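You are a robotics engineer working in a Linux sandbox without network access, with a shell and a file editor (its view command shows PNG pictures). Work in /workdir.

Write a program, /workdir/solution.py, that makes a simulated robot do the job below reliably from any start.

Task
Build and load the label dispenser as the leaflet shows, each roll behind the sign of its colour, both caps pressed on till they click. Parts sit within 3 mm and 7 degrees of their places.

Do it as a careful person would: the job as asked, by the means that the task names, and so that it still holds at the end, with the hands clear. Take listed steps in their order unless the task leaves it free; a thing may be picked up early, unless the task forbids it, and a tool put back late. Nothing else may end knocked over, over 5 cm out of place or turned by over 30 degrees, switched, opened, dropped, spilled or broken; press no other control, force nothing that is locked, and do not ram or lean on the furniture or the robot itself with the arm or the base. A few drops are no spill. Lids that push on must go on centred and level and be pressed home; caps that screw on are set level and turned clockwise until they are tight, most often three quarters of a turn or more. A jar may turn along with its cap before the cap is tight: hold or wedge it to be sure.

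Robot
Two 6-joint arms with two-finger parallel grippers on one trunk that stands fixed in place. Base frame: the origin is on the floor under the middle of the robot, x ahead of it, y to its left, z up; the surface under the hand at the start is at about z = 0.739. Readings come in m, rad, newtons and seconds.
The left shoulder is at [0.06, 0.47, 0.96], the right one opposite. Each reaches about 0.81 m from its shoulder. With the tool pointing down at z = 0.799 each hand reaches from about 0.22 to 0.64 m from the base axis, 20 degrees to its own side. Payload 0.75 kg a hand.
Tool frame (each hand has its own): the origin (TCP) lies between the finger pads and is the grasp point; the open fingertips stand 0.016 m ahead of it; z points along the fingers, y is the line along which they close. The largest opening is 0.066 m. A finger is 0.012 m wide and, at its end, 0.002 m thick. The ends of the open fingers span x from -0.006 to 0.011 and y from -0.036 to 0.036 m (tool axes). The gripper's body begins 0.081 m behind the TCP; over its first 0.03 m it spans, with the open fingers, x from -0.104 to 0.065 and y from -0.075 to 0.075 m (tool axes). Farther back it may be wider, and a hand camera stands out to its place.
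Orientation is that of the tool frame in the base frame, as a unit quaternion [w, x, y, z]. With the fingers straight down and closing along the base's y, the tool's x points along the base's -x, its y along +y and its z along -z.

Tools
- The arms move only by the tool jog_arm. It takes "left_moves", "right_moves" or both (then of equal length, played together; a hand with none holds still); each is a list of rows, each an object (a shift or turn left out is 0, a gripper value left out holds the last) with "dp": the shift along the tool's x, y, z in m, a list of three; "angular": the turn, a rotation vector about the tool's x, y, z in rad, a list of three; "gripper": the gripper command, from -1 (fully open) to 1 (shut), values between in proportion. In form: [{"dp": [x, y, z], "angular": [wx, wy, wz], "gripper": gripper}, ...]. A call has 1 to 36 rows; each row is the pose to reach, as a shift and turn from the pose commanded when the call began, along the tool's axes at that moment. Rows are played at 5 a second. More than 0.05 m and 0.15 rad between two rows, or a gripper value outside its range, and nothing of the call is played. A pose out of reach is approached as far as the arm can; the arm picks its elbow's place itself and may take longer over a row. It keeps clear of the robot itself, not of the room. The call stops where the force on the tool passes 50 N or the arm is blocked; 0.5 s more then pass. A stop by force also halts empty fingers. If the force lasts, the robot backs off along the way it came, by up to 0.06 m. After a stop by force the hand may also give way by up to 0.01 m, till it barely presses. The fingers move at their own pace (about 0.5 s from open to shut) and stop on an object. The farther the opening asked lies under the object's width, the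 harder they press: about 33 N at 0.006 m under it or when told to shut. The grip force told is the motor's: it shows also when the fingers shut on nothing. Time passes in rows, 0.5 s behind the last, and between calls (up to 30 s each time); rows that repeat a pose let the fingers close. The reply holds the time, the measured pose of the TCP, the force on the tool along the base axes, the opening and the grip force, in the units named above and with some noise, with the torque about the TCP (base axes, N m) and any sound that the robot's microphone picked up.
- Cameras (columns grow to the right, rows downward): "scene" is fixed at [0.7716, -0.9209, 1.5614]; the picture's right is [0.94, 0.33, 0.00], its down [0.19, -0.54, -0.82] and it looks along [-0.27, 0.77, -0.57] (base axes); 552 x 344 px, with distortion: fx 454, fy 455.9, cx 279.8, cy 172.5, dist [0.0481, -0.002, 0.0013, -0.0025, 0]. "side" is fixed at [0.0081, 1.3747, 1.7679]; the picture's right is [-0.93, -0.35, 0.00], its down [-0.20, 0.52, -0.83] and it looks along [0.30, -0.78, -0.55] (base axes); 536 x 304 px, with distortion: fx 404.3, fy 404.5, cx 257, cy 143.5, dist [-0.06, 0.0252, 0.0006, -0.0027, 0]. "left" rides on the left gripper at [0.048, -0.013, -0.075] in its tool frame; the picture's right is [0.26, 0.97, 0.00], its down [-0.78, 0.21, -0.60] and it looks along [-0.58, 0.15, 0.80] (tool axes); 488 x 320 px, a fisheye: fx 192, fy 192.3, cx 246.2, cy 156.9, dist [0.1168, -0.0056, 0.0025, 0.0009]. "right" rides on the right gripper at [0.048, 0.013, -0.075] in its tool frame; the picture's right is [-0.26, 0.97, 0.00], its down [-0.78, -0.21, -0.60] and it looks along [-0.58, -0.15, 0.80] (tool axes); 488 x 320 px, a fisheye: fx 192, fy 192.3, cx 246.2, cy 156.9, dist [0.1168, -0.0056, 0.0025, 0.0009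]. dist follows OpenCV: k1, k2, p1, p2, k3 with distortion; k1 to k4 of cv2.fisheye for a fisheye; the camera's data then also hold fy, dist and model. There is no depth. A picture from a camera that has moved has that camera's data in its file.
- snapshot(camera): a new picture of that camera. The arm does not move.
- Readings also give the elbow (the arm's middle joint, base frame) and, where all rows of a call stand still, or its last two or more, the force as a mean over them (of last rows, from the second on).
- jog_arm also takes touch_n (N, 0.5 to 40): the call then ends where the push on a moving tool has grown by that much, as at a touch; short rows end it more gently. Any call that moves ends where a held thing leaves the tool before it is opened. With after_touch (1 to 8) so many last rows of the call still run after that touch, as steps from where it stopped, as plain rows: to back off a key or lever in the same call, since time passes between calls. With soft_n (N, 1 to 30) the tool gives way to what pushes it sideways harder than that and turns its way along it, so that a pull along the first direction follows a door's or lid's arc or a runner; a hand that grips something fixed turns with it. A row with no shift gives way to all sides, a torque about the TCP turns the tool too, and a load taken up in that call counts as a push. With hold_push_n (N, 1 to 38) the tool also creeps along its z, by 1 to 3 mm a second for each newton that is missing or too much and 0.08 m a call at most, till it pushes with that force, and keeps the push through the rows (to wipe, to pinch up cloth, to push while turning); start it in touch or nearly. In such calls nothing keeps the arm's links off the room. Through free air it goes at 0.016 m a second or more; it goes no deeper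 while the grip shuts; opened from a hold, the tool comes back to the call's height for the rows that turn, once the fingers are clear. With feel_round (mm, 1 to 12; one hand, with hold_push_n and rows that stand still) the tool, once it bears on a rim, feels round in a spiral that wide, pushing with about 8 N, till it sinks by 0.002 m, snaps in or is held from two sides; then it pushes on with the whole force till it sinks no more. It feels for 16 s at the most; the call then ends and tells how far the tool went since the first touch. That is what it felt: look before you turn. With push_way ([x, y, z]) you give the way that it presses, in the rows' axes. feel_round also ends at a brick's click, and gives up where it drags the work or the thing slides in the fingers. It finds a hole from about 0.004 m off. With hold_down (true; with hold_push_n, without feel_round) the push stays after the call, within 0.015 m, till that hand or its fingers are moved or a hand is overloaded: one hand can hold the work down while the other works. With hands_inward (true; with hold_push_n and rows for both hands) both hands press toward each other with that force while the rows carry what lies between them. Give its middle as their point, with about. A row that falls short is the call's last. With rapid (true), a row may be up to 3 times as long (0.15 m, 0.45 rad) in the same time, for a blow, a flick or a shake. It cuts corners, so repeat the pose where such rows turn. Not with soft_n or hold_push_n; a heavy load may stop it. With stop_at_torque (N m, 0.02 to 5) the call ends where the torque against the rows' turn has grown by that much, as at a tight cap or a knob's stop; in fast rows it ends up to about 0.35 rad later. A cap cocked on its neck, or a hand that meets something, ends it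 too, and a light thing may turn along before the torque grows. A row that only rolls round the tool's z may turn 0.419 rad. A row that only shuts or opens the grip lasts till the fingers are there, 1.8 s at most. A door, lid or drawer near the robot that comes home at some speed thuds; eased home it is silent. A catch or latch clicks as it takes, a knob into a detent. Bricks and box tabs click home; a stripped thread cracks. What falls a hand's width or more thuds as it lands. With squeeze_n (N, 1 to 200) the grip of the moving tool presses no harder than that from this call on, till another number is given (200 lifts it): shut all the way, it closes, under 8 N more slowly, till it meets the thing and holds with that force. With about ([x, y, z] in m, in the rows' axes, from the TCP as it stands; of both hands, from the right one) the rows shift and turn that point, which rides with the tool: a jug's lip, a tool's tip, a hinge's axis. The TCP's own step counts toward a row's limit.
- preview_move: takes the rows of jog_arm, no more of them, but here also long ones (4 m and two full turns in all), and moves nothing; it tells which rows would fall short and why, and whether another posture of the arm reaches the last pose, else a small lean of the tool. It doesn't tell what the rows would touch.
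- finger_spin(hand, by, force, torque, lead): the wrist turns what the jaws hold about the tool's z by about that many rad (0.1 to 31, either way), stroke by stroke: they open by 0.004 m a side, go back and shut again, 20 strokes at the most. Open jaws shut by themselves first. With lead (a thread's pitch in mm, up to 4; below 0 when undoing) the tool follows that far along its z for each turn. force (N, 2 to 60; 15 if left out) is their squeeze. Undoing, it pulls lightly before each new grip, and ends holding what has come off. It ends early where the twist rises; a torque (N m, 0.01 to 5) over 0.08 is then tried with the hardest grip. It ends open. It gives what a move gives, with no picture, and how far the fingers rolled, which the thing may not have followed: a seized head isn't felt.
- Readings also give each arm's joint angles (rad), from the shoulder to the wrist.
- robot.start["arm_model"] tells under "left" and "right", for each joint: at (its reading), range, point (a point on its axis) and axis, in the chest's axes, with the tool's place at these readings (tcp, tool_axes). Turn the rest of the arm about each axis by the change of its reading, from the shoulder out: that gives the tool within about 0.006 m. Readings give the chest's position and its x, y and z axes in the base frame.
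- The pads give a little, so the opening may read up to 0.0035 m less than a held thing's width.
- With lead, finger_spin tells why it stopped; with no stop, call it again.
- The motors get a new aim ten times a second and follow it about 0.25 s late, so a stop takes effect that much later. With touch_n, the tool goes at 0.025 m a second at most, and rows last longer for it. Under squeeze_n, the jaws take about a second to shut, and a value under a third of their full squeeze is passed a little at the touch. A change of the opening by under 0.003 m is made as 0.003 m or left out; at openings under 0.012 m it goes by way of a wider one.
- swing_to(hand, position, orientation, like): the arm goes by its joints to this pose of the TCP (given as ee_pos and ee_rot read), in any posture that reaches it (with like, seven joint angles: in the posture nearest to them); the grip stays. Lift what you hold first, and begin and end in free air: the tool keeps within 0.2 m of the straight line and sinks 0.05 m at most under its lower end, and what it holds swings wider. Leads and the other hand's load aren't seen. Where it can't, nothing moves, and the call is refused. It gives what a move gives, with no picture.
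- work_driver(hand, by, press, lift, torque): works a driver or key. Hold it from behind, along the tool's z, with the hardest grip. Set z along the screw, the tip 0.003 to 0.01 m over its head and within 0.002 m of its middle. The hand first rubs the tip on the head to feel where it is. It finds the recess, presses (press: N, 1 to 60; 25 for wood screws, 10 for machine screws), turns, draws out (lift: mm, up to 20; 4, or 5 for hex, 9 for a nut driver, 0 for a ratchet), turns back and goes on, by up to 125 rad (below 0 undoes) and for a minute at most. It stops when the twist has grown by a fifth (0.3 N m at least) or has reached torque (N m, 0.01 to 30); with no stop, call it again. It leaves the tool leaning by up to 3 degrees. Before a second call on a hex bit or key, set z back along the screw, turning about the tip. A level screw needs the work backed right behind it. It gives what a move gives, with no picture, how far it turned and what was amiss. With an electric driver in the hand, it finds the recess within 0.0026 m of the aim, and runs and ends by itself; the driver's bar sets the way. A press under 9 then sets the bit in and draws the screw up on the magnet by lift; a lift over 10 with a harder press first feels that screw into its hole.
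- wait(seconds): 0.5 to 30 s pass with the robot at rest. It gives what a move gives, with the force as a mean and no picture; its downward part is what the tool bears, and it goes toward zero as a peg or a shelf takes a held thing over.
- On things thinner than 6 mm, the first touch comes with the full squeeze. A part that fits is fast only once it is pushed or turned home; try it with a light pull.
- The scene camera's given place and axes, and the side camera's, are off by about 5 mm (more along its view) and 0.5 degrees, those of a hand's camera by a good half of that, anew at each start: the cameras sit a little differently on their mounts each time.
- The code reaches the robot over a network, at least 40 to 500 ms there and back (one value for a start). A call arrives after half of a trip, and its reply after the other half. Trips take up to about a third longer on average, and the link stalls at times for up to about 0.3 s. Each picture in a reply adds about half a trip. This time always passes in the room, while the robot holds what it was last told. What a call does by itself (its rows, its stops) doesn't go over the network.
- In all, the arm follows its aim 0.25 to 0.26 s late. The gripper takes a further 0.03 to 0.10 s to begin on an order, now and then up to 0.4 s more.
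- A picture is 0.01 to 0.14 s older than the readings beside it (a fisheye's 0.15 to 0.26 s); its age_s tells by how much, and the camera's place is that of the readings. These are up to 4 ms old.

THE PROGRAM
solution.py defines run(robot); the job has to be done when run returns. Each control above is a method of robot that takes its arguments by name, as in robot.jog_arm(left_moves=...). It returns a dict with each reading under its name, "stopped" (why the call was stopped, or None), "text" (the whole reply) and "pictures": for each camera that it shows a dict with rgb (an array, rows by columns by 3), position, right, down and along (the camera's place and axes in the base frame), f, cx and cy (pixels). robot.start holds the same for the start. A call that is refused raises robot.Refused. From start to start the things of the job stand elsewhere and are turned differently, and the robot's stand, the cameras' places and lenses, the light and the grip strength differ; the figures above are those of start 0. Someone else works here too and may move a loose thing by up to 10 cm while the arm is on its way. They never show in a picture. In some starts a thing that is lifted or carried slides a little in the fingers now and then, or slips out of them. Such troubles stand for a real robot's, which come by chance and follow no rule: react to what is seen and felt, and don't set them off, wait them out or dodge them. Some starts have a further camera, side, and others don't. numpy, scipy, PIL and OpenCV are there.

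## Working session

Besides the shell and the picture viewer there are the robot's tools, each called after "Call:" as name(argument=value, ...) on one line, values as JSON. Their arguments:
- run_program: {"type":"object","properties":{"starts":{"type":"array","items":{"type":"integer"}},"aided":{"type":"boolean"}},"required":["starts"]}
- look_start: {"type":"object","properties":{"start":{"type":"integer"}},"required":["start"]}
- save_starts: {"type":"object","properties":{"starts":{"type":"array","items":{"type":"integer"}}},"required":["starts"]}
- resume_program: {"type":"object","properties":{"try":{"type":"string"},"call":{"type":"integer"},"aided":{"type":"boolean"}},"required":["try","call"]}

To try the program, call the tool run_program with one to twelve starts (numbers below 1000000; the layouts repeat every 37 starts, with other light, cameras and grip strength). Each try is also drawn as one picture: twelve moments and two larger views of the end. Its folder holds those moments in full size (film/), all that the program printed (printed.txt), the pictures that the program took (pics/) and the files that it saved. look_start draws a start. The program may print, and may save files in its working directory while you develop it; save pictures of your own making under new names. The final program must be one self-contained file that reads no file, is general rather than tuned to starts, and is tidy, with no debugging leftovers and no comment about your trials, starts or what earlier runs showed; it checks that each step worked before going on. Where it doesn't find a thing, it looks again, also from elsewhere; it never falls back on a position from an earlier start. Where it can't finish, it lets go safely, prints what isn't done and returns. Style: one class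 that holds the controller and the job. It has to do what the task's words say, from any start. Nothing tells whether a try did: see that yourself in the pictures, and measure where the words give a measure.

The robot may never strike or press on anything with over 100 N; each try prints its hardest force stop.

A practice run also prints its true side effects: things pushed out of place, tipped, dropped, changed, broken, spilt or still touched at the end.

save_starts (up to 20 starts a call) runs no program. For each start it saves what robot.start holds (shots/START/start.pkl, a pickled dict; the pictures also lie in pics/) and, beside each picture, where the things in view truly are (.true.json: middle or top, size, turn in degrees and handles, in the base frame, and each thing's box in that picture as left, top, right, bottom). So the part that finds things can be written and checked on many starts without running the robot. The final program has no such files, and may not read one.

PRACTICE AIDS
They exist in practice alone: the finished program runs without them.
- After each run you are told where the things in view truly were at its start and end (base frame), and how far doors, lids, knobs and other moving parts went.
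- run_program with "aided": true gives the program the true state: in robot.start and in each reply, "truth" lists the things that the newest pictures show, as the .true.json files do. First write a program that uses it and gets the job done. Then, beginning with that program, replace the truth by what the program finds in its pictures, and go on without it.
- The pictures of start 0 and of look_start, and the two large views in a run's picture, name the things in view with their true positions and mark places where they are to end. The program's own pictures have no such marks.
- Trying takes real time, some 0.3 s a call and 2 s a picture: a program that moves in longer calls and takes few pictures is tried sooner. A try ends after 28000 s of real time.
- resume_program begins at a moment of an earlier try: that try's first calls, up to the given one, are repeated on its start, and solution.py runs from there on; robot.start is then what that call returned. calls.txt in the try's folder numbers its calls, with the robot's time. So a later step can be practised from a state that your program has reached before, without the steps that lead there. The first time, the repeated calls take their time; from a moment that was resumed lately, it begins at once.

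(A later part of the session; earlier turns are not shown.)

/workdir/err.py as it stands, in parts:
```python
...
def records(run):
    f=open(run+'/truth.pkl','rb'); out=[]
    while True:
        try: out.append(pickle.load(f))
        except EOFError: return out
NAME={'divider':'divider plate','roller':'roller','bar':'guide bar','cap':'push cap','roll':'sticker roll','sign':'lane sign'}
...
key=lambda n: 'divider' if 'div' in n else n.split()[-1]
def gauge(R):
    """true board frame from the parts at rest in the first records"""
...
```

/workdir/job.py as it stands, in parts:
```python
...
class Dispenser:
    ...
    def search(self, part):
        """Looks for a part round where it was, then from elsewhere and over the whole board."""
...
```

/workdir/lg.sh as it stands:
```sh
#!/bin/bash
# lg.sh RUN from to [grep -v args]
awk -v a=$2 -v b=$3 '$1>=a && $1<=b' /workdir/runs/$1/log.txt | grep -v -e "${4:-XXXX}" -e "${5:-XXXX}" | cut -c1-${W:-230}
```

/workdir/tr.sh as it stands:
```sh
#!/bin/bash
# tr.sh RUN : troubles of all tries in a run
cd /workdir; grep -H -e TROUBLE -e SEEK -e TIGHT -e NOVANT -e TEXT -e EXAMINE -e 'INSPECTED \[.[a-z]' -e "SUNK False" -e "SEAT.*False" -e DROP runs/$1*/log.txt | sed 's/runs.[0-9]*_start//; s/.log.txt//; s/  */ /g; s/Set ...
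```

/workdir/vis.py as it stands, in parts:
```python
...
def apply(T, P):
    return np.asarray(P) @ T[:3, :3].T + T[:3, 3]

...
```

Call:
run_program(starts=[1,5,8,9,11,13,18,19,27,29,32,36], aided=true)

```text
start 1: the program ran to its end; ended at 1206 s after 577 calls; force stops 0; side effects: none; picture: runs/022_start1/film.png
truly, at the start (base frame, m): divider plate middle [0.486, 0.271, 0.774], turned -95.0 degrees; divider plate middle [0.482, 0.226, 0.774], turned -95.0 degrees; divider plate middle [0.478, 0.181, 0.774], turned -95.0 degrees; divider plate middle [0.474, 0.136, 0.774], turned -95.0 degrees; roller middle [0.308, 0.218, 0.763], turned -95.0 degrees; roller middle [0.364, 0.213, 0.763], turned -95.0 degrees; sticker roll middle [0.445, -0.321, 0.781], turned -95.0 degrees; lane sign middle [0.333, -0.386, 0.764], turned -95.0 degrees; sticker roll middle [0.437, -0.405, 0.781], turned -95.0 degrees; lane sign middle [0.346, -0.237, 0.764], turned -95.0 degrees; sticker roll middle [0.452, -0.236, 0.781], turned -95.0 degrees; lane sign middle [0.34, -0.311, 0.764], turned -95.0 degrees; guide bar middle [0.278, -0.04, 0.761], turned -95.0 degrees; push cap middle [0.266, -0.24, 0.756], turned -95.0 degrees; push cap middle [0.26, -0.31, 0.756], turned -95.0 degrees; dispenser kit board middle [0.383, -0.049, 0.749], turned -95.0 degrees
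truly, at the end (base frame, m): divider plate middle [0.455, 0.035, 0.78], turned -95.0 degrees; divider plate middle [0.45, -0.025, 0.78], turned -95.0 degrees; divider plate middle [0.445, -0.084, 0.78], turned -95.0 degrees; divider plate middle [0.439, -0.144, 0.78], turned 85.0 degrees; roller middle [0.474, -0.058, 0.798], turned -95.0 degrees; roller middle [0.421, -0.05, 0.798], turned -95.0 degrees; sticker roll middle [0.452, 0.005, 0.828], turned -95.0 degrees; lane sign middle [0.364, 0.013, 0.795], turned -94.0 degrees; sticker roll middle [0.447, -0.053, 0.828], turned -95.0 degrees; lane sign middle [0.359, -0.047, 0.795], turned -95.0 degrees; sticker roll middle [0.442, -0.113, 0.828], turned -95.0 degrees; lane sign middle [0.355, -0.106, 0.795], turned -95.0 degrees; guide bar middle [0.359, -0.046, 0.781], turned -95.0 degrees; push cap middle [0.368, 0.051, 0.796], turned 175.0 degrees; push cap middle [0.351, -0.145, 0.796], turned 166.0 degrees; red t-shirt middle [0.697, 0.434, 0.771], its own corners (two of the hem, then the upper outer ends) [[0.631, 0.446, 0.74], [0.691, 0.434, 0.74], [0.724, 0.341, 0.742], [0.646, 0.5, 0.74]], the middle of its top edge [0.797, 0.401, 0.74], 19% lying open
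The dispenser is built and loaded.
cpu 156

start 5: the program ran to its end; ended at 1518 s after 618 calls; force stops 0; side effects: none; picture: runs/022_start5/film.png
truly, at the start (base frame, m): divider plate middle [0.467, 0.318, 0.786], turned -89.0 degrees; divider plate middle [0.467, 0.273, 0.786], turned -89.0 degrees; divider plate middle [0.468, 0.228, 0.786], turned -89.0 degrees; divider plate middle [0.469, 0.183, 0.786], turned -89.0 degrees; roller middle [0.295, 0.247, 0.774], turned -89.0 degrees; roller middle [0.351, 0.248, 0.774], turned -89.0 degrees; sticker roll middle [0.488, -0.274, 0.793], turned -89.0 degrees; lane sign middle [0.384, -0.351, 0.776], turned -89.0 degrees; sticker roll middle [0.49, -0.359, 0.793], turned -89.0 degrees; lane sign middle [0.382, -0.202, 0.776], turned -89.0 degrees; sticker roll middle [0.486, -0.189, 0.793], turned -89.0 degrees; lane sign middle [0.383, -0.276, 0.776], turned -89.0 degrees; guide bar middle [0.293, -0.013, 0.772], turned -89.0 degrees; push cap middle [0.292, -0.193, 0.767], turned -99.0 degrees; push cap middle [0.303, -0.283, 0.767], turned -89.0 degrees; dispenser kit board middle [0.398, -0.011, 0.76], turned -89.0 degrees
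truly, at the end (base frame, m): divider plate middle [0.46, 0.08, 0.792], turned -89.0 degrees; divider plate middle [0.461, 0.02, 0.792], turned -89.0 degrees; divider plate middle [0.463, -0.04, 0.792], turned -89.0 degrees; divider plate middle [0.464, -0.1, 0.792], turned 91.0 degrees; roller middle [0.489, -0.01, 0.809], turned -89.0 degrees; roller middle [0.435, -0.01, 0.809], turned -89.0 degrees; sticker roll middle [0.461, 0.05, 0.84], turned -89.0 degrees; lane sign middle [0.373, 0.049, 0.807], turned -89.0 degrees; sticker roll middle [0.462, -0.01, 0.84], turned -89.0 degrees; lane sign middle [0.375, -0.011, 0.807], turned -89.0 degrees; sticker roll middle [0.464, -0.069, 0.84], turned -89.0 degrees; lane sign middle [0.376, -0.071, 0.807], turned -89.0 degrees; guide bar middle [0.375, -0.012, 0.792], turned -89.0 degrees; push cap middle [0.372, 0.086, 0.807], turned 105.0 degrees; push cap middle [0.376, -0.11, 0.807], turned -104.0 degrees; red t-shirt middle [0.659, 0.502, 0.783], its own corners (two of the hem, then the upper outer ends) [[0.592, 0.508, 0.752], [0.653, 0.502, 0.752], [0.695, 0.413, 0.753], [0.601, 0.563, 0.751]], the middle of its top edge [0.762, 0.481, 0.752], 19% lying open
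The dispenser is built and loaded.
cpu 196

start 8: the program ran to its end; ended at 1372 s after 565 calls; force stops 0; side effects: none; picture: runs/022_start8/film.png
truly, at the start (base frame, m): divider plate middle [0.481, 0.305, 0.773], turned -92.0 degrees; divider plate middle [0.48, 0.26, 0.773], turned -92.0 degrees; divider plate middle [0.478, 0.215, 0.773], turned -92.0 degrees; divider plate middle [0.477, 0.17, 0.773], turned -92.0 degrees; roller middle [0.306, 0.243, 0.761], turned -92.0 degrees; roller middle [0.362, 0.241, 0.761], turned -92.0 degrees; sticker roll middle [0.472, -0.287, 0.78], turned -92.0 degrees; lane sign middle [0.364, -0.359, 0.763], turned -92.0 degrees; sticker roll middle [0.469, -0.372, 0.78], turned -92.0 degrees; lane sign middle [0.369, -0.209, 0.763], turned -92.0 degrees; sticker roll middle [0.475, -0.202, 0.78], turned -92.0 degrees; lane sign middle [0.367, -0.284, 0.763], turned -92.0 degrees; guide bar middle [0.291, -0.016, 0.759], turned -92.0 degrees; push cap middle [0.289, -0.216, 0.754], turned -92.0 degrees; push cap middle [0.287, -0.286, 0.754], turned -92.0 degrees; dispenser kit board middle [0.396, -0.02, 0.747], turned -92.0 degrees
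truly, at the end (base frame, m): divider plate middle [0.463, 0.068, 0.779], turned -92.0 degrees; divider plate middle [0.461, 0.008, 0.779], turned -92.0 degrees; divider plate middle [0.459, -0.052, 0.779], turned -92.0 degrees; divider plate middle [0.457, -0.112, 0.779], turned 88.0 degrees; roller middle [0.487, -0.022, 0.796], turned -92.0 degrees; roller middle [0.433, -0.019, 0.796], turned -92.0 degrees; sticker roll middle [0.462, 0.04, 0.827], turned -92.0 degrees; lane sign middle [0.373, 0.041, 0.794], turned -92.0 degrees; sticker roll middle [0.46, -0.022, 0.827], turned -92.0 degrees; lane sign middle [0.371, -0.019, 0.794], turned -92.0 degrees; sticker roll middle [0.458, -0.08, 0.827], turned -92.0 degrees; lane sign middle [0.37, -0.078, 0.794], turned -92.0 degrees; guide bar middle [0.371, -0.018, 0.779], turned -92.0 degrees; push cap middle [0.375, 0.079, 0.795], turned 178.0 degrees; push cap middle [0.368, -0.117, 0.795], turned -77.0 degrees
The dispenser is built and loaded.
cpu 155

start 9: the program ran to its end; ended at 1482 s after 641 calls; force stops 0; side effects: none; picture: runs/022_start9/film.png
truly, at the start (base frame, m): divider plate middle [0.513, 0.353, 0.785], turned -91.0 degrees; divider plate middle [0.512, 0.308, 0.785], turned -91.0 degrees; divider plate middle [0.511, 0.263, 0.785], turned -91.0 degrees; divider plate middle [0.511, 0.218, 0.785], turned -91.0 degrees; roller middle [0.339, 0.288, 0.774], turned -91.0 degrees; roller middle [0.395, 0.287, 0.774], turned -91.0 degrees; sticker roll middle [0.514, -0.24, 0.793], turned -91.0 degrees; lane sign middle [0.408, -0.313, 0.775], turned -91.0 degrees; sticker roll middle [0.514, -0.344, 0.793], turned -91.0 degrees; lane sign middle [0.411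, -0.163, 0.775], turned -91.0 degrees; sticker roll middle [0.516, -0.155, 0.793], turned -91.0 degrees; lane sign middle [0.409, -0.238, 0.775], turned -91.0 degrees; guide bar middle [0.328, 0.028, 0.772], turned -91.0 degrees; push cap middle [0.33, -0.172, 0.767], turned -91.0 degrees; push cap middle [0.329, -0.242, 0.767], turned -91.0 degrees; dispenser base middle [0.473, 0.026, 0.782], turned -91.0 degrees
truly, at the end (base frame, m): divider plate middle [0.498, 0.116, 0.791], turned -91.0 degrees; divider plate middle [0.497, 0.056, 0.791], turned -91.0 degrees; divider plate middle [0.497, -0.004, 0.791], turned -91.0 degrees; divider plate middle [0.496, -0.064, 0.791], turned 89.0 degrees; roller middle [0.524, 0.026, 0.809], turned -91.0 degrees; roller middle [0.47, 0.028, 0.809], turned -91.0 degrees; sticker roll middle [0.498, 0.085, 0.839], turned -91.0 degrees; lane sign middle [0.409, 0.087, 0.806], turned -91.0 degrees; sticker roll middle [0.497, 0.025, 0.84], turned -91.0 degrees; lane sign middle [0.409, 0.027, 0.806], turned -91.0 degrees; sticker roll middle [0.496, -0.034, 0.84], turned -91.0 degrees; lane sign middle [0.408, -0.033, 0.806], turned -91.0 degrees; guide bar middle [0.409, 0.027, 0.792], turned -91.0 degrees; push cap middle [0.411, 0.125, 0.807], turned 77.0 degrees; push cap middle [0.408, -0.071, 0.807], turned -91.0 degrees
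The dispenser is built and loaded.
cpu 176

start 11: the program ran to its end; ended at 1322 s after 585 calls; force stops 0; side effects: none; picture: runs/022_start11/film.png
truly, at the start (base frame, m): divider plate middle [0.52, 0.289, 0.775], turned -91.0 degrees; divider plate middle [0.52, 0.244, 0.775], turned -91.0 degrees; divider plate middle [0.519, 0.199, 0.775], turned -91.0 degrees; divider plate middle [0.518, 0.154, 0.775], turned -91.0 degrees; roller middle [0.346, 0.224, 0.763], turned -91.0 degrees; roller middle [0.402, 0.223, 0.763], turned -91.0 degrees; sticker roll middle [0.522, -0.304, 0.782], turned -91.0 degrees; lane sign middle [0.415, -0.377, 0.765], turned -91.0 degrees; sticker roll middle [0.52, -0.389, 0.782], turned -91.0 degrees; lane sign middle [0.418, -0.227, 0.765], turned -91.0 degrees; sticker roll middle [0.523, -0.219, 0.782], turned -91.0 degrees; lane sign middle [0.417, -0.302, 0.765], turned -91.0 degrees; guide bar middle [0.335, -0.036, 0.761], turned -91.0 degrees; push cap middle [0.338, -0.236, 0.756], turned -91.0 degrees; push cap middle [0.336, -0.306, 0.756], turned -91.0 degrees; dispenser kit board middle [0.44, -0.038, 0.749], turned -91.0 degrees
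truly, at the end (base frame, m): divider plate middle [0.506, 0.052, 0.781], turned -91.0 degrees; divider plate middle [0.505, -0.009, 0.781], turned -91.0 degrees; divider plate middle [0.505, -0.068, 0.781], turned 89.0 degrees; divider plate middle [0.504, -0.129, 0.781], turned 89.0 degrees; roller middle [0.532, -0.039, 0.798], turned -91.0 degrees; roller middle [0.478, -0.038, 0.798], turned -91.0 degrees; sticker roll middle [0.505, 0.021, 0.829], turned -91.0 degrees; lane sign middle [0.417, 0.022, 0.796], turned -90.0 degrees; sticker roll middle [0.505, -0.039, 0.829], turned -91.0 degrees; lane sign middle [0.416, -0.038, 0.796], turned -91.0 degrees; sticker roll middle [0.504, -0.098, 0.828], turned -91.0 degrees; lane sign middle [0.416, -0.098, 0.796], turned -91.0 degrees; guide bar middle [0.416, -0.038, 0.781], turned -91.0 degrees; push cap middle [0.418, 0.061, 0.796], turned 75.0 degrees; push cap middle [0.415, -0.135, 0.796], turned 60.0 degrees
The dispenser is built and loaded.
cpu 173

start 13: the program ran to its end; ended at 1421 s after 598 calls; force stops 0; side effects: none; picture: runs/022_start13/film.png
truly, at the start (base frame, m): divider plate middle [0.514, 0.26, 0.787], turned -90.0 degrees; divider plate middle [0.514, 0.215, 0.787], turned -90.0 degrees; divider plate middle [0.514, 0.17, 0.787], turned -90.0 degrees; divider plate middle [0.514, 0.125, 0.787], turned -90.0 degrees; roller middle [0.341, 0.192, 0.776], turned -90.0 degrees; roller middle [0.397, 0.192, 0.776], turned -90.0 degrees; sticker roll middle [0.527, -0.332, 0.795], turned -90.0 degrees; lane sign middle [0.422, -0.408, 0.777], turned -90.0 degrees; sticker roll middle [0.527, -0.417, 0.795], turned -90.0 degrees; lane sign middle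 [0.421, -0.258, 0.777], turned -90.0 degrees; sticker roll middle [0.526, -0.247, 0.795], turned -90.0 degrees; lane sign middle [0.422, -0.333, 0.777], turned -90.0 degrees; guide bar middle [0.335, -0.068, 0.774], turned -90.0 degrees; push cap middle [0.322, -0.26, 0.769], turned 103.0 degrees; push cap middle [0.342, -0.338, 0.769], turned -90.0 degrees; dispenser base middle [0.48, -0.068, 0.784], turned -90.0 degrees
truly, at the end (base frame, m): divider plate middle [0.504, 0.022, 0.793], turned -90.0 degrees; divider plate middle [0.504, -0.037, 0.793], turned -90.0 degrees; divider plate middle [0.504, -0.098, 0.793], turned 90.0 degrees; divider plate middle [0.505, -0.158, 0.793], turned 90.0 degrees; roller middle [0.531, -0.067, 0.811], turned -90.0 degrees; roller middle [0.478, -0.066, 0.811], turned -90.0 degrees; sticker roll middle [0.504, -0.008, 0.842], turned -90.0 degrees; lane sign middle [0.415, -0.008, 0.808], turned -90.0 degrees; sticker roll middle [0.504, -0.066, 0.842], turned -90.0 degrees; lane sign middle [0.416, -0.067, 0.808], turned -90.0 degrees; sticker roll middle [0.505, -0.128, 0.842], turned -90.0 degrees; lane sign middle [0.417, -0.127, 0.808], turned -90.0 degrees; guide bar middle [0.416, -0.067, 0.794], turned -90.0 degrees; push cap middle [0.416, 0.03, 0.809], turned -158.0 degrees; push cap middle [0.417, -0.166, 0.809], turned -90.0 degrees
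The dispenser is built and loaded.
cpu 191

start 18: the program ran to its end; ended at 1541 s after 646 calls; force stops 0; side effects: none; picture: runs/022_start18/film.png
truly, at the start (base frame, m): divider plate middle [0.608, 0.239, 0.772], turned -94.0 degrees; divider plate middle [0.605, 0.194, 0.772], turned -94.0 degrees; divider plate middle [0.602, 0.149, 0.772], turned -94.0 degrees; divider plate middle [0.599, 0.104, 0.772], turned -94.0 degrees; roller middle [0.431, 0.184, 0.76], turned -94.0 degrees; roller middle [0.487, 0.18, 0.76], turned -94.0 degrees; sticker roll middle [0.577, -0.353, 0.779], turned -94.0 degrees; lane sign middle [0.467, -0.42, 0.762], turned -94.0 degrees; sticker roll middle [0.572, -0.437, 0.779], turned -94.0 degrees; lane sign middle [0.478, -0.271, 0.762], turned -94.0 degrees; sticker roll middle [0.583, -0.268, 0.779], turned -94.0 degrees; lane sign middle [0.473, -0.345, 0.762], turned -94.0 degrees; guide bar middle [0.406, -0.075, 0.758], turned -94.0 degrees; push cap middle [0.397, -0.275, 0.753], turned -94.0 degrees; push cap middle [0.392, -0.345, 0.753], turned -94.0 degrees; dispenser base middle [0.551, -0.085, 0.769], turned -94.0 degrees
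truly, at the end (base frame, m): divider plate middle [0.581, 0.003, 0.778], turned -94.0 degrees; divider plate middle [0.577, -0.057, 0.778], turned 86.0 degrees; divider plate middle [0.573, -0.116, 0.778], turned 86.0 degrees; divider plate middle [0.569, -0.177, 0.778], turned 86.0 degrees; roller middle [0.602, -0.087, 0.795], turned -94.0 degrees; roller middle [0.548, -0.086, 0.795], turned -94.0 degrees; sticker roll middle [0.579, -0.026, 0.826], turned -94.0 degrees; lane sign middle [0.492, -0.02, 0.793], turned -94.0 degrees; sticker roll middle [0.575, -0.086, 0.826], turned -94.0 degrees; lane sign middle [0.488, -0.08, 0.793], turned -94.0 degrees; sticker roll middle [0.571, -0.146, 0.826], turned -94.0 degrees; lane sign middle [0.484, -0.139, 0.793], turned -94.0 degrees; guide bar middle [0.488, -0.08, 0.778], turned -94.0 degrees; push cap middle [0.494, 0.017, 0.793], turned 26.0 degrees; push cap middle [0.48, -0.179, 0.793], turned 146.0 degrees
The dispenser is built and loaded.
cpu 195

start 19: the program ran to its end; ended at 1686 s after 667 calls; force stops 0; side effects: none; picture: runs/022_start19/film.png
truly, at the start (base frame, m): divider plate middle [0.629, 0.262, 0.777], turned -94.0 degrees; divider plate middle [0.625, 0.217, 0.777], turned -94.0 degrees; divider plate middle [0.622, 0.172, 0.777], turned -94.0 degrees; divider plate middle [0.619, 0.128, 0.777], turned -94.0 degrees; roller middle [0.451, 0.208, 0.765], turned -94.0 degrees; roller middle [0.507, 0.204, 0.765], turned -94.0 degrees; sticker roll middle [0.594, -0.329, 0.784], turned -94.0 degrees; lane sign middle [0.484, -0.396, 0.767], turned -94.0 degrees; sticker roll middle [0.588, -0.414, 0.784], turned -94.0 degrees; lane sign middle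 [0.495, -0.247, 0.767], turned -94.0 degrees; sticker roll middle [0.6, -0.245, 0.784], turned -94.0 degrees; lane sign middle [0.489, -0.322, 0.767], turned -94.0 degrees; guide bar middle [0.425, -0.051, 0.763], turned -94.0 degrees; push cap middle [0.414, -0.251, 0.758], turned -94.0 degrees; push cap middle [0.409, -0.32, 0.758], turned -94.0 degrees; dispenser kit board middle [0.529, -0.059, 0.751], turned -94.0 degrees
truly, at the end (base frame, m): divider plate middle [0.6, 0.026, 0.783], turned -94.0 degrees; divider plate middle [0.596, -0.033, 0.783], turned 86.0 degrees; divider plate middle [0.591, -0.093, 0.783], turned 86.0 degrees; divider plate middle [0.587, -0.153, 0.783], turned 86.0 degrees; roller middle [0.62, -0.065, 0.8], turned -94.0 degrees; roller middle [0.567, -0.06, 0.8], turned -94.0 degrees; sticker roll middle [0.598, -0.004, 0.831], turned -94.0 degrees; lane sign middle [0.511, 0.004, 0.798], turned -94.0 degrees; sticker roll middle [0.594, -0.063, 0.831], turned -94.0 degrees; lane sign middle [0.507, -0.056, 0.798], turned -94.0 degrees; sticker roll middle [0.589, -0.123, 0.83], turned -94.0 degrees; lane sign middle [0.502, -0.116, 0.798], turned -94.0 degrees; guide bar middle [0.506, -0.056, 0.783], turned -94.0 degrees; push cap middle [0.513, 0.041, 0.798], turned -124.0 degrees; push cap middle [0.498, -0.155, 0.798], turned -49.0 degrees
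The dispenser is built and loaded.
cpu 210

start 27: the program ran to its end; ended at 1601 s after 611 calls; force stops 0; side effects: none; picture: runs/022_start27/film.png
truly, at the start (base frame, m): divider plate middle [0.598, 0.333, 0.775], turned -87.0 degrees; divider plate middle [0.6, 0.288, 0.775], turned -87.0 degrees; divider plate middle [0.602, 0.243, 0.775], turned -87.0 degrees; divider plate middle [0.604, 0.199, 0.775], turned -87.0 degrees; roller middle [0.428, 0.258, 0.763], turned -87.0 degrees; roller middle [0.484, 0.26, 0.763], turned -87.0 degrees; sticker roll middle [0.636, -0.258, 0.782], turned -87.0 degrees; lane sign middle [0.534, -0.338, 0.765], turned -87.0 degrees; sticker roll middle [0.64, -0.343, 0.782], turned -87.0 degrees; lane sign middle [0.527, -0.188, 0.765], turned -87.0 degrees; sticker roll middle [0.632, -0.173, 0.782], turned -87.0 degrees; lane sign middle [0.531, -0.263, 0.765], turned -87.0 degrees; guide bar middle [0.433, -0.002, 0.761], turned -87.0 degrees; push cap middle [0.448, -0.202, 0.756], turned -87.0 degrees; push cap middle [0.451, -0.272, 0.756], turned -87.0 degrees; dispenser kit board middle [0.538, 0.003, 0.749], turned -87.0 degrees
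truly, at the end (base frame, m): divider plate middle [0.598, 0.096, 0.781], turned -87.0 degrees; divider plate middle [0.601, 0.036, 0.781], turned -87.0 degrees; divider plate middle [0.604, -0.024, 0.781], turned 93.0 degrees; divider plate middle [0.607, -0.085, 0.781], turned 93.0 degrees; roller middle [0.629, 0.008, 0.798], turned -87.0 degrees; roller middle [0.576, 0.004, 0.798], turned -87.0 degrees; sticker roll middle [0.599, 0.067, 0.829], turned -87.0 degrees; lane sign middle [0.51, 0.062, 0.796], turned -87.0 degrees; sticker roll middle [0.602, 0.006, 0.829], turned -87.0 degrees; lane sign middle [0.514, 0.002, 0.796], turned -88.0 degrees; sticker roll middle [0.605, -0.054, 0.829], turned -87.0 degrees; lane sign middle [0.516, -0.058, 0.796], turned -87.0 degrees; guide bar middle [0.514, 0.001, 0.781], turned -87.0 degrees; push cap middle [0.51, 0.1, 0.796], turned 18.0 degrees; push cap middle [0.519, -0.096, 0.796], turned 63.0 degrees
The dispenser is built and loaded.
cpu 198

start 29: the program ran to its end; ended at 1713 s after 678 calls; force stops 0; side effects: none; picture: runs/022_start29/film.png
truly, at the start (base frame, m): divider plate middle [0.583, 0.362, 0.789], turned -86.0 degrees; divider plate middle [0.587, 0.317, 0.789], turned -86.0 degrees; divider plate middle [0.59, 0.273, 0.789], turned -86.0 degrees; divider plate middle [0.594, 0.228, 0.789], turned -86.0 degrees; roller middle [0.416, 0.282, 0.778], turned -86.0 degrees; roller middle [0.472, 0.286, 0.778], turned -86.0 degrees; sticker roll middle [0.64, -0.228, 0.796], turned -86.0 degrees; lane sign middle [0.541, -0.311, 0.779], turned -86.0 degrees; sticker roll middle [0.646, -0.312, 0.796], turned -86.0 degrees; lane sign middle [0.529, -0.161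, 0.779], turned -86.0 degrees; sticker roll middle [0.633, -0.143, 0.796], turned -86.0 degrees; lane sign middle [0.535, -0.236, 0.779], turned -86.0 degrees; guide bar middle [0.429, 0.022, 0.776], turned -86.0 degrees; push cap middle [0.45, -0.177, 0.771], turned -86.0 degrees; push cap middle [0.455, -0.247, 0.771], turned -86.0 degrees
truly, at the end (base frame, m): divider plate middle [0.591, 0.125, 0.795], turned -86.0 degrees; divider plate middle [0.595, 0.065, 0.795], turned -86.0 degrees; divider plate middle [0.6, 0.005, 0.795], turned 94.0 degrees; divider plate middle [0.605, -0.054, 0.795], turned 94.0 degrees; roller middle [0.624, 0.037, 0.813], turned -86.0 degrees; roller middle [0.571, 0.033, 0.813], turned -86.0 degrees; sticker roll middle [0.593, 0.095, 0.843], turned -86.0 degrees; lane sign middle [0.506, 0.088, 0.81], turned -86.0 degrees; sticker roll middle [0.597, 0.037, 0.843], turned -86.0 degrees; lane sign middle [0.511, 0.029, 0.81], turned -86.0 degrees; sticker roll middle [0.602, -0.024, 0.843], turned -86.0 degrees; lane sign middle [0.516, -0.03, 0.81], turned -86.0 degrees; guide bar middle [0.511, 0.029, 0.796], turned -86.0 degrees; push cap middle [0.503, 0.126, 0.811], turned 20.0 degrees; push cap middle [0.518, -0.07, 0.811], turned 19.0 degrees
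The dispenser is built and loaded.
cpu 186

start 32: the program ran to its end; ended at 1586 s after 660 calls; force stops 0; side effects: none; picture: runs/022_start32/film.png
truly, at the start (base frame, m): divider plate middle [0.636, 0.295, 0.771], turned -92.0 degrees; divider plate middle [0.634, 0.25, 0.771], turned -92.0 degrees; divider plate middle [0.633, 0.205, 0.771], turned -92.0 degrees; divider plate middle [0.632, 0.16, 0.771], turned -92.0 degrees; roller middle [0.461, 0.233, 0.759], turned -92.0 degrees; roller middle [0.517, 0.231, 0.759], turned -92.0 degrees; sticker roll middle [0.629, -0.297, 0.778], turned -92.0 degrees; lane sign middle [0.522, -0.369, 0.761], turned -92.0 degrees; sticker roll middle [0.627, -0.382, 0.778], turned -92.0 degrees; lane sign middle [0.526, -0.219, 0.761], turned -92.0 degrees; sticker roll middle [0.631, -0.212, 0.778], turned -92.0 degrees; lane sign middle [0.524, -0.294, 0.761], turned -92.0 degrees; guide bar middle [0.446, -0.027, 0.757], turned -92.0 degrees; push cap middle [0.446, -0.227, 0.752], turned -92.0 degrees; push cap middle [0.444, -0.297, 0.752], turned -92.0 degrees; dispenser kit board middle [0.551, -0.03, 0.745], turned -92.0 degrees
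truly, at the end (base frame, m): divider plate middle [0.618, 0.059, 0.777], turned -91.0 degrees; divider plate middle [0.616, -0.001, 0.777], turned -91.0 degrees; divider plate middle [0.615, -0.061, 0.777], turned 89.0 degrees; divider plate middle [0.613, -0.121, 0.777], turned 89.0 degrees; roller middle [0.642, -0.032, 0.794], turned -91.0 degrees; roller middle [0.589, -0.031, 0.794], turned -91.0 degrees; sticker roll middle [0.617, 0.028, 0.825], turned -91.0 degrees; lane sign middle [0.53, 0.032, 0.792], turned -91.0 degrees; sticker roll middle [0.615, -0.031, 0.825], turned -91.0 degrees; lane sign middle [0.528, -0.028, 0.792], turned -91.0 degrees; sticker roll middle [0.614, -0.093, 0.825], turned -91.0 degrees; lane sign middle [0.526, -0.088, 0.792], turned -91.0 degrees; guide bar middle [0.528, -0.028, 0.777], turned -91.0 degrees; push cap middle [0.53, 0.069, 0.793], turned 59.0 degrees; push cap middle [0.525, -0.127, 0.793], turned 61.0 degrees
The dispenser is built and loaded.
cpu 187

start 36: the program ran to its end; ended at 1686 s after 641 calls; force stops 0; side effects: none; picture: runs/022_start36/film.png
truly, at the start (base frame, m): divider plate middle [0.564, 0.25, 0.789], turned -94.0 degrees; divider plate middle [0.562, 0.205, 0.789], turned -94.0 degrees; divider plate middle [0.559, 0.16, 0.789], turned -94.0 degrees; divider plate middle [0.556, 0.115, 0.789], turned -94.0 degrees; roller middle [0.388, 0.193, 0.777], turned -94.0 degrees; roller middle [0.443, 0.19, 0.777], turned -94.0 degrees; sticker roll middle [0.538, -0.342, 0.796], turned -94.0 degrees; lane sign middle [0.428, -0.411, 0.779], turned -94.0 degrees; sticker roll middle [0.533, -0.427, 0.796], turned -94.0 degrees; lane sign middle [0.438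, -0.261, 0.779], turned -94.0 degrees; sticker roll middle [0.543, -0.257, 0.796], turned -94.0 degrees; lane sign middle [0.433, -0.336, 0.779], turned -94.0 degrees; guide bar middle [0.365, -0.066, 0.776], turned -94.0 degrees; push cap middle [0.357, -0.266, 0.771], turned -94.0 degrees; push cap middle [0.361, -0.326, 0.771], turned -7.0 degrees; dispenser base middle [0.509, -0.075, 0.786], turned -94.0 degrees
truly, at the end (base frame, m): divider plate middle [0.539, 0.014, 0.795], turned -94.0 degrees; divider plate middle [0.536, -0.046, 0.795], turned 86.0 degrees; divider plate middle [0.532, -0.106, 0.795], turned 86.0 degrees; divider plate middle [0.528, -0.166, 0.795], turned 86.0 degrees; roller middle [0.561, -0.076, 0.812], turned -94.0 degrees; roller middle [0.507, -0.072, 0.812], turned -94.0 degrees; sticker roll middle [0.538, -0.018, 0.843], turned -94.0 degrees; lane sign middle [0.45, -0.01, 0.81], turned -94.0 degrees; sticker roll middle [0.534, -0.078, 0.843], turned -94.0 degrees; lane sign middle [0.446, -0.07, 0.81], turned -94.0 degrees; sticker roll middle [0.53, -0.136, 0.843], turned -94.0 degrees; lane sign middle [0.443, -0.13, 0.81], turned -93.0 degrees; guide bar middle [0.446, -0.07, 0.796], turned -94.0 degrees; push cap middle [0.452, 0.027, 0.811], turned 71.0 degrees; push cap middle [0.44, -0.169, 0.811], turned -10.0 degrees
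The dispenser is built and loaded.
cpu 195
```

```bash
cd /workdir; mkdir -p bak/r022 && cp vis.py kin.py kit.py job.py dev.py bak/r022/; E=1.7 python3 err.py 022 | grep -v '^$' | cut -c1-200; ./tr.sh 022; grep -h RELEASE runs/022*/log.txt | awk '{n=NF; if (($n-$(n-1))^2>4 || ($(n-1)-$(n-3))^2>1.5 || $(n-3)^2>2) print}' | cut -c1-80 | paste - - | head -30
```

```text
022_start1 base [ 0.5 -0.4 -0.1] believed-true [-0.7  0.9  0.1]
  near roller [-0.3  2.8  0.4][-0.6 -0.2 -0.3]  yellow roll [-0.1  2.1 -0.1][-1.5  0.5  0.3]  green roll [ 0.1  1.9 -0.1][-1.2  0.2 -0. ]
022_start11 base [ 0.6 -0.   0.1] believed-true [-0.3  0.1 -0. ]
022_start13 base [ 0.7 -0.4 -0.1] believed-true [-0.7  0.6  0.1]
  near roller [-1.   2.   0.4][-0.2  0.2 -0.3]  guide bar [-1.   1.3  0.5][-0.1 -0.5 -0.4]  yellow roll [-1.   1.9  0.9][-0.7 -0.4  0.1]  red sign [-1.7  0.3  0. ][0.4 0.5 0.1]
022_start18 base [0.3 0.3 0.1] believed-true [-0.4 -0.2 -0.1]
  far roller [ 1.   1.5 -0.6][-1.1 -0.6  0.5]  green sign [0.9 1.5 0. ][-0.3 -0.9 -0.1]
022_start19 base [-0.2 -0.1  0.1] believed-true [ 0.3  0.2 -0. ]
  near roller [-0.1  1.8 -0.6][ 0.2 -0.5  0.6]  red sign [1.2 1.4 0. ][-0.3 -0.6 -0. ]  yellow sign [1.7 1.3 0. ][-0.7 -0.3 -0. ]
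022_start27 base [-0.1  0.5  0.1] believed-true [-0.3 -0.5 -0.1]
022_start29 base [ 0.  -0.  -0.1] believed-true [-0.4  0.2  0.1]
  yellow roll [-0.8  2.2 -0.1][-0.6 -0.2  0.9]  green sign [1.2 1.7 0. ][-0.3 -0.8  0.1]
022_start32 base [-0.4  0.1  0.1] believed-true [-0.   0.3 -0.1]
  red sign [1.2 1.2 0. ][-0.6 -0.7 -0.1]
022_start36 base [-0.3 -0.  -0.1] believed-true [0.5 0.1 0.1]
  far roller [ 2.   2.2 -0.6][-1.3 -0.9  0.7]  near roller [-0.2  2.9 -0.6][ 0.4 -0.6  0.7]  yellow roll [ 1.1 -1.5 -0.1][-1.3  0.7  1.7]  red roll [ 1.4 -1.3 -0.1][-1.6  0.2  0.1]  green sign [1.5 1.
022_start5 base [0.2 0.2 0.1] believed-true [ 0.1 -0.2 -0.1]
022_start8 base [0.5 0.1 0.1] believed-true [-0.6  0.1  0. ]
  near roller [-1.1  1.9 -0.6][ 0.3 -0.1  0.6]  red roll [-0.   1.8 -0.1][-0.9 -0.5  1. ]  green roll [-0.1  1.8 -0.1][-0.7 -0.9  0.6]
022_start9 base [-0.1 -0.  -0.1] believed-true [-0.   0.2  0.1]
  near roller [-1.   2.   0.4][ 0.7 -0.3 -0.3]
1:384 TIGHT right -9 [ 60.4 0.4 161.8]
1:575 SEAT near roller False 78 0.67 [-0.1 1.9 -0.0 | 0 -0 -0] 78 0.66 [-0.2 1.9 0.1 | 1 -0 -1]
11:113 SUNK False [-0.6 -0.2 11.4 | 7 7 -1]
11:146 SEEK divider 3 held True [44, 45] [6.2, 5.6, 6.2] mid [64.4 28.4 71.9] 7 8 5]
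11:149 SEEK divider 3 held False [46, 47] [4.7, 4.4, 4.4] mid [63.3 28.7 54.2] -3 7 1]
11:475 SEEK green roll held False [149, 150] [16.6, 16.6, 16.6] mid [ 65.7 -59.5 83. ] 3 -177 0]
11:564 SEEK green sign held False [180, 181] [2.2, 2.1, 2.0] mid [-24.5 -61.1 63.4] -81 3 7]
13:50 SEEK divider 1 held False [14, 15] [8.9, 8.3, 8.2] mid [ 63.6 -86.9 71.9] -29 -5 3138]
13:293 TROUBLE ('the left cap is not where it was') 
13:297 SEEK left cap loose True [93, 94] [7.0, 6.9, 6.7] mid [-120.2 -192. 9.4] -0 0 -168]
18:241 SEAT far roller False 58 0.79 [-0.1 0.7 -0.0 | 0 -0 -0] 58 0.79 [-0.6 0.8 -0.5 | -1 -0 -2]
18:636 SEAT divider 4 False 19 0.41 [0.0 -0.0 -0.0 | 6 0 0] 19 0.55 [0.6 0.4 -1.0 | 3 14 -3]
19:247 SEAT far roller False 68 0.78 [0.2 -0.3 0.0 | -0 0 1] 68 0.80 [-0.3 -0.4 0.2 | 1 0 7]
27:166 SEEK divider 4 held False [53, 54] [10.2, 10.2, 10.2] mid [62.9 91.7 53.6] 9 -10 12]
27:476 SEEK green roll held False [145, 146] [16.0, 16.0, 15.9] mid [ 62.6 -58.3 122.7] 3 -168 7]
29:112 SUNK False [-0.8 1.2 13.5 | 5 -2 -7]
29:263 SEAT near roller False 76 0.94 [0.2 2.0 0.0 | -0 0 4] 76 0.95 [-0.3 1.2 0.9 | 1 0 7]
29:620 SEEK yellow sign held False [192, 193] [6.2, 5.8, 6.2] mid [-24.2 1.1 70.7] 2 -9 -6]
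29:629 SEEK yellow sign held True [194, 195] [3.8, 3.3, 3.2] mid [-19. 1.1 50. ] -6 -227 3]
29:675 SEAT yellow roll False 282 0.78 [-1.0 1.8 0.8 | 0 0 -2] 282 0.78 [-1.3 1.9 1.1 | 2 -1 -5]
32:216 SEAT far roller False 62 0.76 [0.2 -0.6 -0.0 | 0 0 -0] 62 0.76 [1.0 -0.6 -0.3 | -1 0 -2]
32:344 SEEK left cap held True [110, 111] [11.4, 11.3, 11.2] mid [-24.6 99.2 47.2] 4 -1 2619]
32:557 SUNK False [0.7 -0.9 4.3 | -3 1 -0]
32:568 SUNK False [0.7 0.3 6.6 | -6 -5 3]
36:235 SEAT far roller False 61 0.67 [0.1 2.5 0.0 | -0 0 -1] 61 0.72 [0.3 2.6 -0.3 | -4 -0 -7]
36:524 SEEK green roll held True [160, 161] [12.5, 12.5, 12.5] mid [ 63.4 -58.4 82.1] 7 -178 10]
36:639 SEAT near roller False 86 0.81 [-0.2 2.2 -0.0 | -0 -0 -1] 86 0.85 [-0.1 2.1 -0.3 | -4 -0 -3]
5:82 SEEK divider 2 held False [25, 26] [5.3, 5.2, 5.0] mid [ 63.6 -28.1 66.9] 5 4 4]
5:85 SEEK divider 2 held False [27, 28] [6.8, 6.6, 6.4] mid [ 63.6 -27.2 49.6] 12 3 9]
5:223 SEAT near roller False 74 0.91 [-0.3 1.9 -0.0 | 0 0 0] 74 0.91 [0.1 2.7 -1.2 | 6 -0 5]
5:299 TROUBLE ('the left cap is not where it was') 
5:303 SEEK left cap loose True [100, 101] [5.8, 5.8, 5.6] mid [-109. -179.8 9. ] 0 -0 -196]
5:609 SEAT divider 3 False 52 0.42 [-0.0 -0.0 -0.0 | 9 -0 0] 52 0.43 [-0.2 -0.1 -0.1 | 5 -10 2]
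9:82 SEEK divider 2 held False [25, 26] [4.6, 4.4, 4.4] mid [ 62.5 -30.5 69.8] 6 -9 3]
9:85 SEEK divider 2 held False [27, 28] [4.7, 4.6, 4.4] mid [ 62.5 -28.9 48.2] 3 13 -3]
9:354 TROUBLE ('the yellow roll is not where it was') 
9:361 SEEK yellow roll loose True [113, 114] [10.8, 9.6, 9.6] mid [ 86.4 -369.3 35.8] -3 -7 -2]
9:452 SEAT red roll False 216 0.74 [0.0 2.1 0.8 | -0 -0 2] 212 0.70 [-1.8 1.5 1.2 | -22 -1 -6]
9:484 SUNK False [-1.2 0.0 4.2 | 3 0 -5]
445   RELEASE red roll 0.2 -0.5 1.5 0.5	217   RELEASE far roller -0.3 1.2 1.2 3.0
252   RELEASE near roller 1.7 2.4 2.5 3.7	239   RELEASE far roller 0.8 0.6 0.7 3.0
168   RELEASE divider 3 0.3 0.3 2.2 2.3	654   RELEASE green sign 0.2 0.9 1.9 2.1
314   RELEASE left cap -0.2 0.2 1.1 -0.4	516   RELEASE red roll -0.2 -0.2 -0.0 -2.1
599   RELEASE red sign -0.6 -0.4 -0.8 1.4	347   RELEASE left cap 1.1 1.0 2.7 3.4
488   RELEASE red roll -1.6 -1.6 -1.5 -2.1	617   RELEASE yellow sign 1.2 1.2 3.2 5.0
421   RELEASE yellow roll 0.5 -0.0 -0.8 -1.4	229   RELEASE near roller 1.6 1.7 1.7 3.9
450   RELEASE red roll 2.2 2.2 2.4 2.6	
```

```bash
cd /workdir && cat > t_tr.py <<'E'
from err import *
import re
for s in sys.argv[3:]:
    run=f'runs/{sys.argv[1]}_start{s}'; R=records(run); G=gauge(R); n=sys.argv[2]; plans=[(int(l.split()[0]),re.search(r'plan (.*?) \S+s cost',l)[1]) for l in open(run+'/log.txt') if ' plan ' in l]
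    o=''; last=None
    for c,_,_,truth,O,state in R:
        m=state[n][:3,3]; c_=[apply(inv(G),np.array(t['centre'])*1000) for t in truth or [] if t['name']==NAME[key(n)]]
        if not c_ or abs(m[1])>100 or m[2]>(60 if 'roller' in n else 86): continue
        p=min(c_,key=lambda p:np.linalg.norm(p-m))
        if np.linalg.norm(p-m)<10 and (last is None or abs(p[1]-last)>.5): last=p[1]; k,nm=[x for x in plans if x[0]<c][-1]; o+=f' | {c}({nm[:8]}+{c-k}) {p[1]:.1f}'
    print(s,o,'  ',[l.split('RELEASE '+n)[1].strip() for l in open(run+'/log.txt') if 'RELEASE '+n in l])
E
python3 t_tr.py 022 "near roller" 1 36 13 9 8 19 11 27; python3 t_tr.py 022 "far roller" 1 36 13 9 8; python3 t_tr.py 022 "yellow roll" 1 13 29; ./lg.sh 022_start18 225 241 look | cut -c1-200;  ./lg.sh 022_start29 617 640 look | cut -c1-200
```

```text
1  | 237(near rol+13) 2.4 | 246(near rol+22) 1.4 | 345(right ca+9) 2.4    ['1.1 1.2 2.3 3.5']
36  | 295(near rol+13) 0.9 | 453(yellow r+18) 2.8 | 458(yellow r+23) 1.8 | 523(green ro+15) 2.8    ['1.0 1.2 1.8 3.3']
13  | 244(near rol+13) 3.7 | 253(near rol+22) 1.6    ['1.7 2.4 2.5 3.7']
9  | 221(near rol+13) 1.9 | 230(near rol+22) 0.9 | 389(yellow r+19) 1.9 | 442(red roll+18) 0.9 | 483(red roll+21) 1.9    ['1.6 1.7 1.7 3.9']
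8  | 219(near rol+12) 3.1 | 228(near rol+21) 2.0 | 451(green ro+18) 3.0 | 460(green ro+27) 2.0    ['1.3 1.2 2.0 1.7']
19  | 315(near rol+16) 2.7 | 322(near rol+23) 0.7 | 516(red roll+17) 1.7 | 521(red roll+22) 0.7 | 537(green ro+15) 1.7 | 553(green ro+16) 0.7 | 558(green ro+21) 1.7    ['0.6 1.0 1.1 0.8']
11  | 257(near rol+15) -0.1 | 405(yellow r+16) 0.9 | 411(yellow r+22) -0.1 | 439(red roll+17) 0.9 | 446(red roll+24) -0.1    ['0.6 1.2 1.2 1.2']
27  | 248(near rol+15) 0.7 | 280(guide ba+16) -0.4 | 353(right ca+14) -1.4 | 400(yellow r+19) -0.4    ['0.7 0.6 0.3 0.1']
1  | 207(far roll+17) -1.1    ['-0.6 -0.5 -0.5 -0.6']
36  | 229(far roll+16) 0.8 | 234(far roll+21) 2.9 | 264(far roll+14) 1.1 | 270(far roll+20) 0.0 | 453(yellow r+18) 2.1 | 458(yellow r+23) 1.1 | 523(green ro+15) 2.2    ['0.3 0.7 1.2 1.2', '0.4 -0.2 -0.2 -0.6']
13  | 213(far roll+17) 0.4 | 218(far roll+22) 1.4 | 253(near rol+22) 0.4 | 486(green ro+17) 1.4 | 491(green ro+22) 0.4    ['-0.3 1.2 1.2 3.0']
9  | 191(far roll+16) 0.7 | 196(far roll+21) -0.3 | 389(yellow r+19) 0.7 | 529(green ro+15) 1.7 | 538(green ro+24) 0.7    ['0.3 0.4 0.4 1.9']
8  | 191(far roll+14) 0.8 | 228(near rol+21) -0.2 | 389(yellow r+22) 0.8 | 451(green ro+18) 1.8 | 460(green ro+27) 0.8    ['0.4 0.4 -0.5 -1.0']
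1  | 399(yellow r+16) 1.7 | 405(yellow r+22) -0.3 | 475(green ro+22) 1.7    ['-0.4 -0.3 -0.1 -0.3']
13  | 417(yellow r+17) 2.5 | 423(yellow r+23) 1.5    ['0.7 1.2 1.3 0.3']
29  | 459(yellow r+20) 1.1 | 464(yellow r+25) 0.1 | 553(green ro+23) 2.1    ['0.6 -0.1 -0.5 -1.0']
226     settle [-1.2 -0.6 1.5 | -2 -1 -2] [-0.5 -0.3 -0.6 | -3 -1 -0]
230   LOWER 14:(-0.5 -0.3 13.0 F6) 11:(0.5 0.2 9.9 F6) 7:(1.0 0.3 7.1 F6) 6:(-0.4 1.2 2.6 F-11)  7 6 -3]
232     sight far roller True 62 0.78 [0.1 0.0 -0.3 | -1 9 -2] 62 0.78 [0.3 -0.2 -0.0 | -3 10 -8] at [38.0 1.5 53.5 | 17 -1029 -5]
232   SUNK True [-0.1 1.0 2.4 | 17 0 2]
239   RELEASE far roller 0.8 0.6 0.7 3.0
241   SEAT far roller False 58 0.79 [-0.1 0.7 -0.0 | 0 -0 -0] 58 0.79 [-0.6 0.8 -0.5 | -1 -0 -2]
241 plan far roller 0.1s cost 1.2 right at [0. 0. 0.] dir [14.5  9.9] cam 63
617     sight guide bar True 222 0.88 [0.0 0.1 -0.0 | -0 -0 -0] 222 0.87 [0.0 0.2 -0.0 | -0 -0 -0] at [-24.0 0.4 28.0 | -1 -1 -6]
617     sight yellow sign True 57 0.98 [0.3 -0.0 -0.3 | 0 -2 -0] 57 1.00 [0.5 -0.1 -0.7 | 1 -0 0] at [-25.4 3.1 68.1 | -2 8 -5]
620     sight guide bar True 216 0.89 [0.0 0.1 -0.0 | -0 -0 0] 216 0.88 [0.0 0.1 -0.0 | -0 -0 -0] at [-24.0 0.4 28.0 | -1 -1 -6]
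620     sight yellow sign True 57 0.76 [0.2 -0.0 -0.4 | 0 2 -0] 56 0.91 [0.9 0.0 -1.8 | -0 8 1] at [-24.0 1.1 53.7 | 2 -9 -6]
620   SEEK yellow sign held False [192, 193] [6.2, 5.8, 6.2] mid [-24.2   1.1  70.7]  2 -9 -6]
623     settle [1.1 2.0 5.9 | 17 -9 1] [-0.7 -0.9 -1.6 | -1 7 -6] [0.2 -0.3 -0.9 | -2 1 2]
627   LOWER 7:(0.1 -0.5 6.2 F3) 4:(-0.4 -1.4 1.8 F3) 0:(0.8 -0.4 1.8 F6) -0:(1.1 0.6 1.7 F6)  -7 -5 7]
629     sight guide bar True 243 0.82 [0.3 0.2 -0.0 | -0 -0 3] 243 0.82 [0.3 0.3 -0.0 | -0 -0 4] at [-23.4 0.5 28.0 | -1 -1 -1]
629     sight yellow sign True 31 0.58 [-0.2 0.0 0.0 | -0 2 0] 31 0.62 [-0.5 -0.0 0.7 | -0 -4 1] at [-23.0 0.9 32.8 | -6 -8 1]
629   SEEK yellow sign held True [194, 195] [3.8, 3.3, 3.2] mid [-19.    1.1  50. ]  -6 -227 3]
629   SUNK True [4.5 0.5 2.0 | -5 -227 4]
632   RELEASE yellow sign 0.5 0.5 1.3 1.7
634   SEAT yellow sign True 67 0.82 [-0.1 0.3 -0.0 | -1 0 0] 67 0.82 [-0.4 0.2 -0.1 | -9 10 -1]
634 plan green sign 0.1s cost 1.9 right at [ 0.  0. 25.] dir [-0.  24.1] cam 88
639     sight green sign True 49 0.70 [0.3 0.0 0.0 | -0 0 0] 49 0.71 [0.1 0.0 0.0 | -0 6 3] at [-19.7 -265.0 0.0 | -0 0 0]
```

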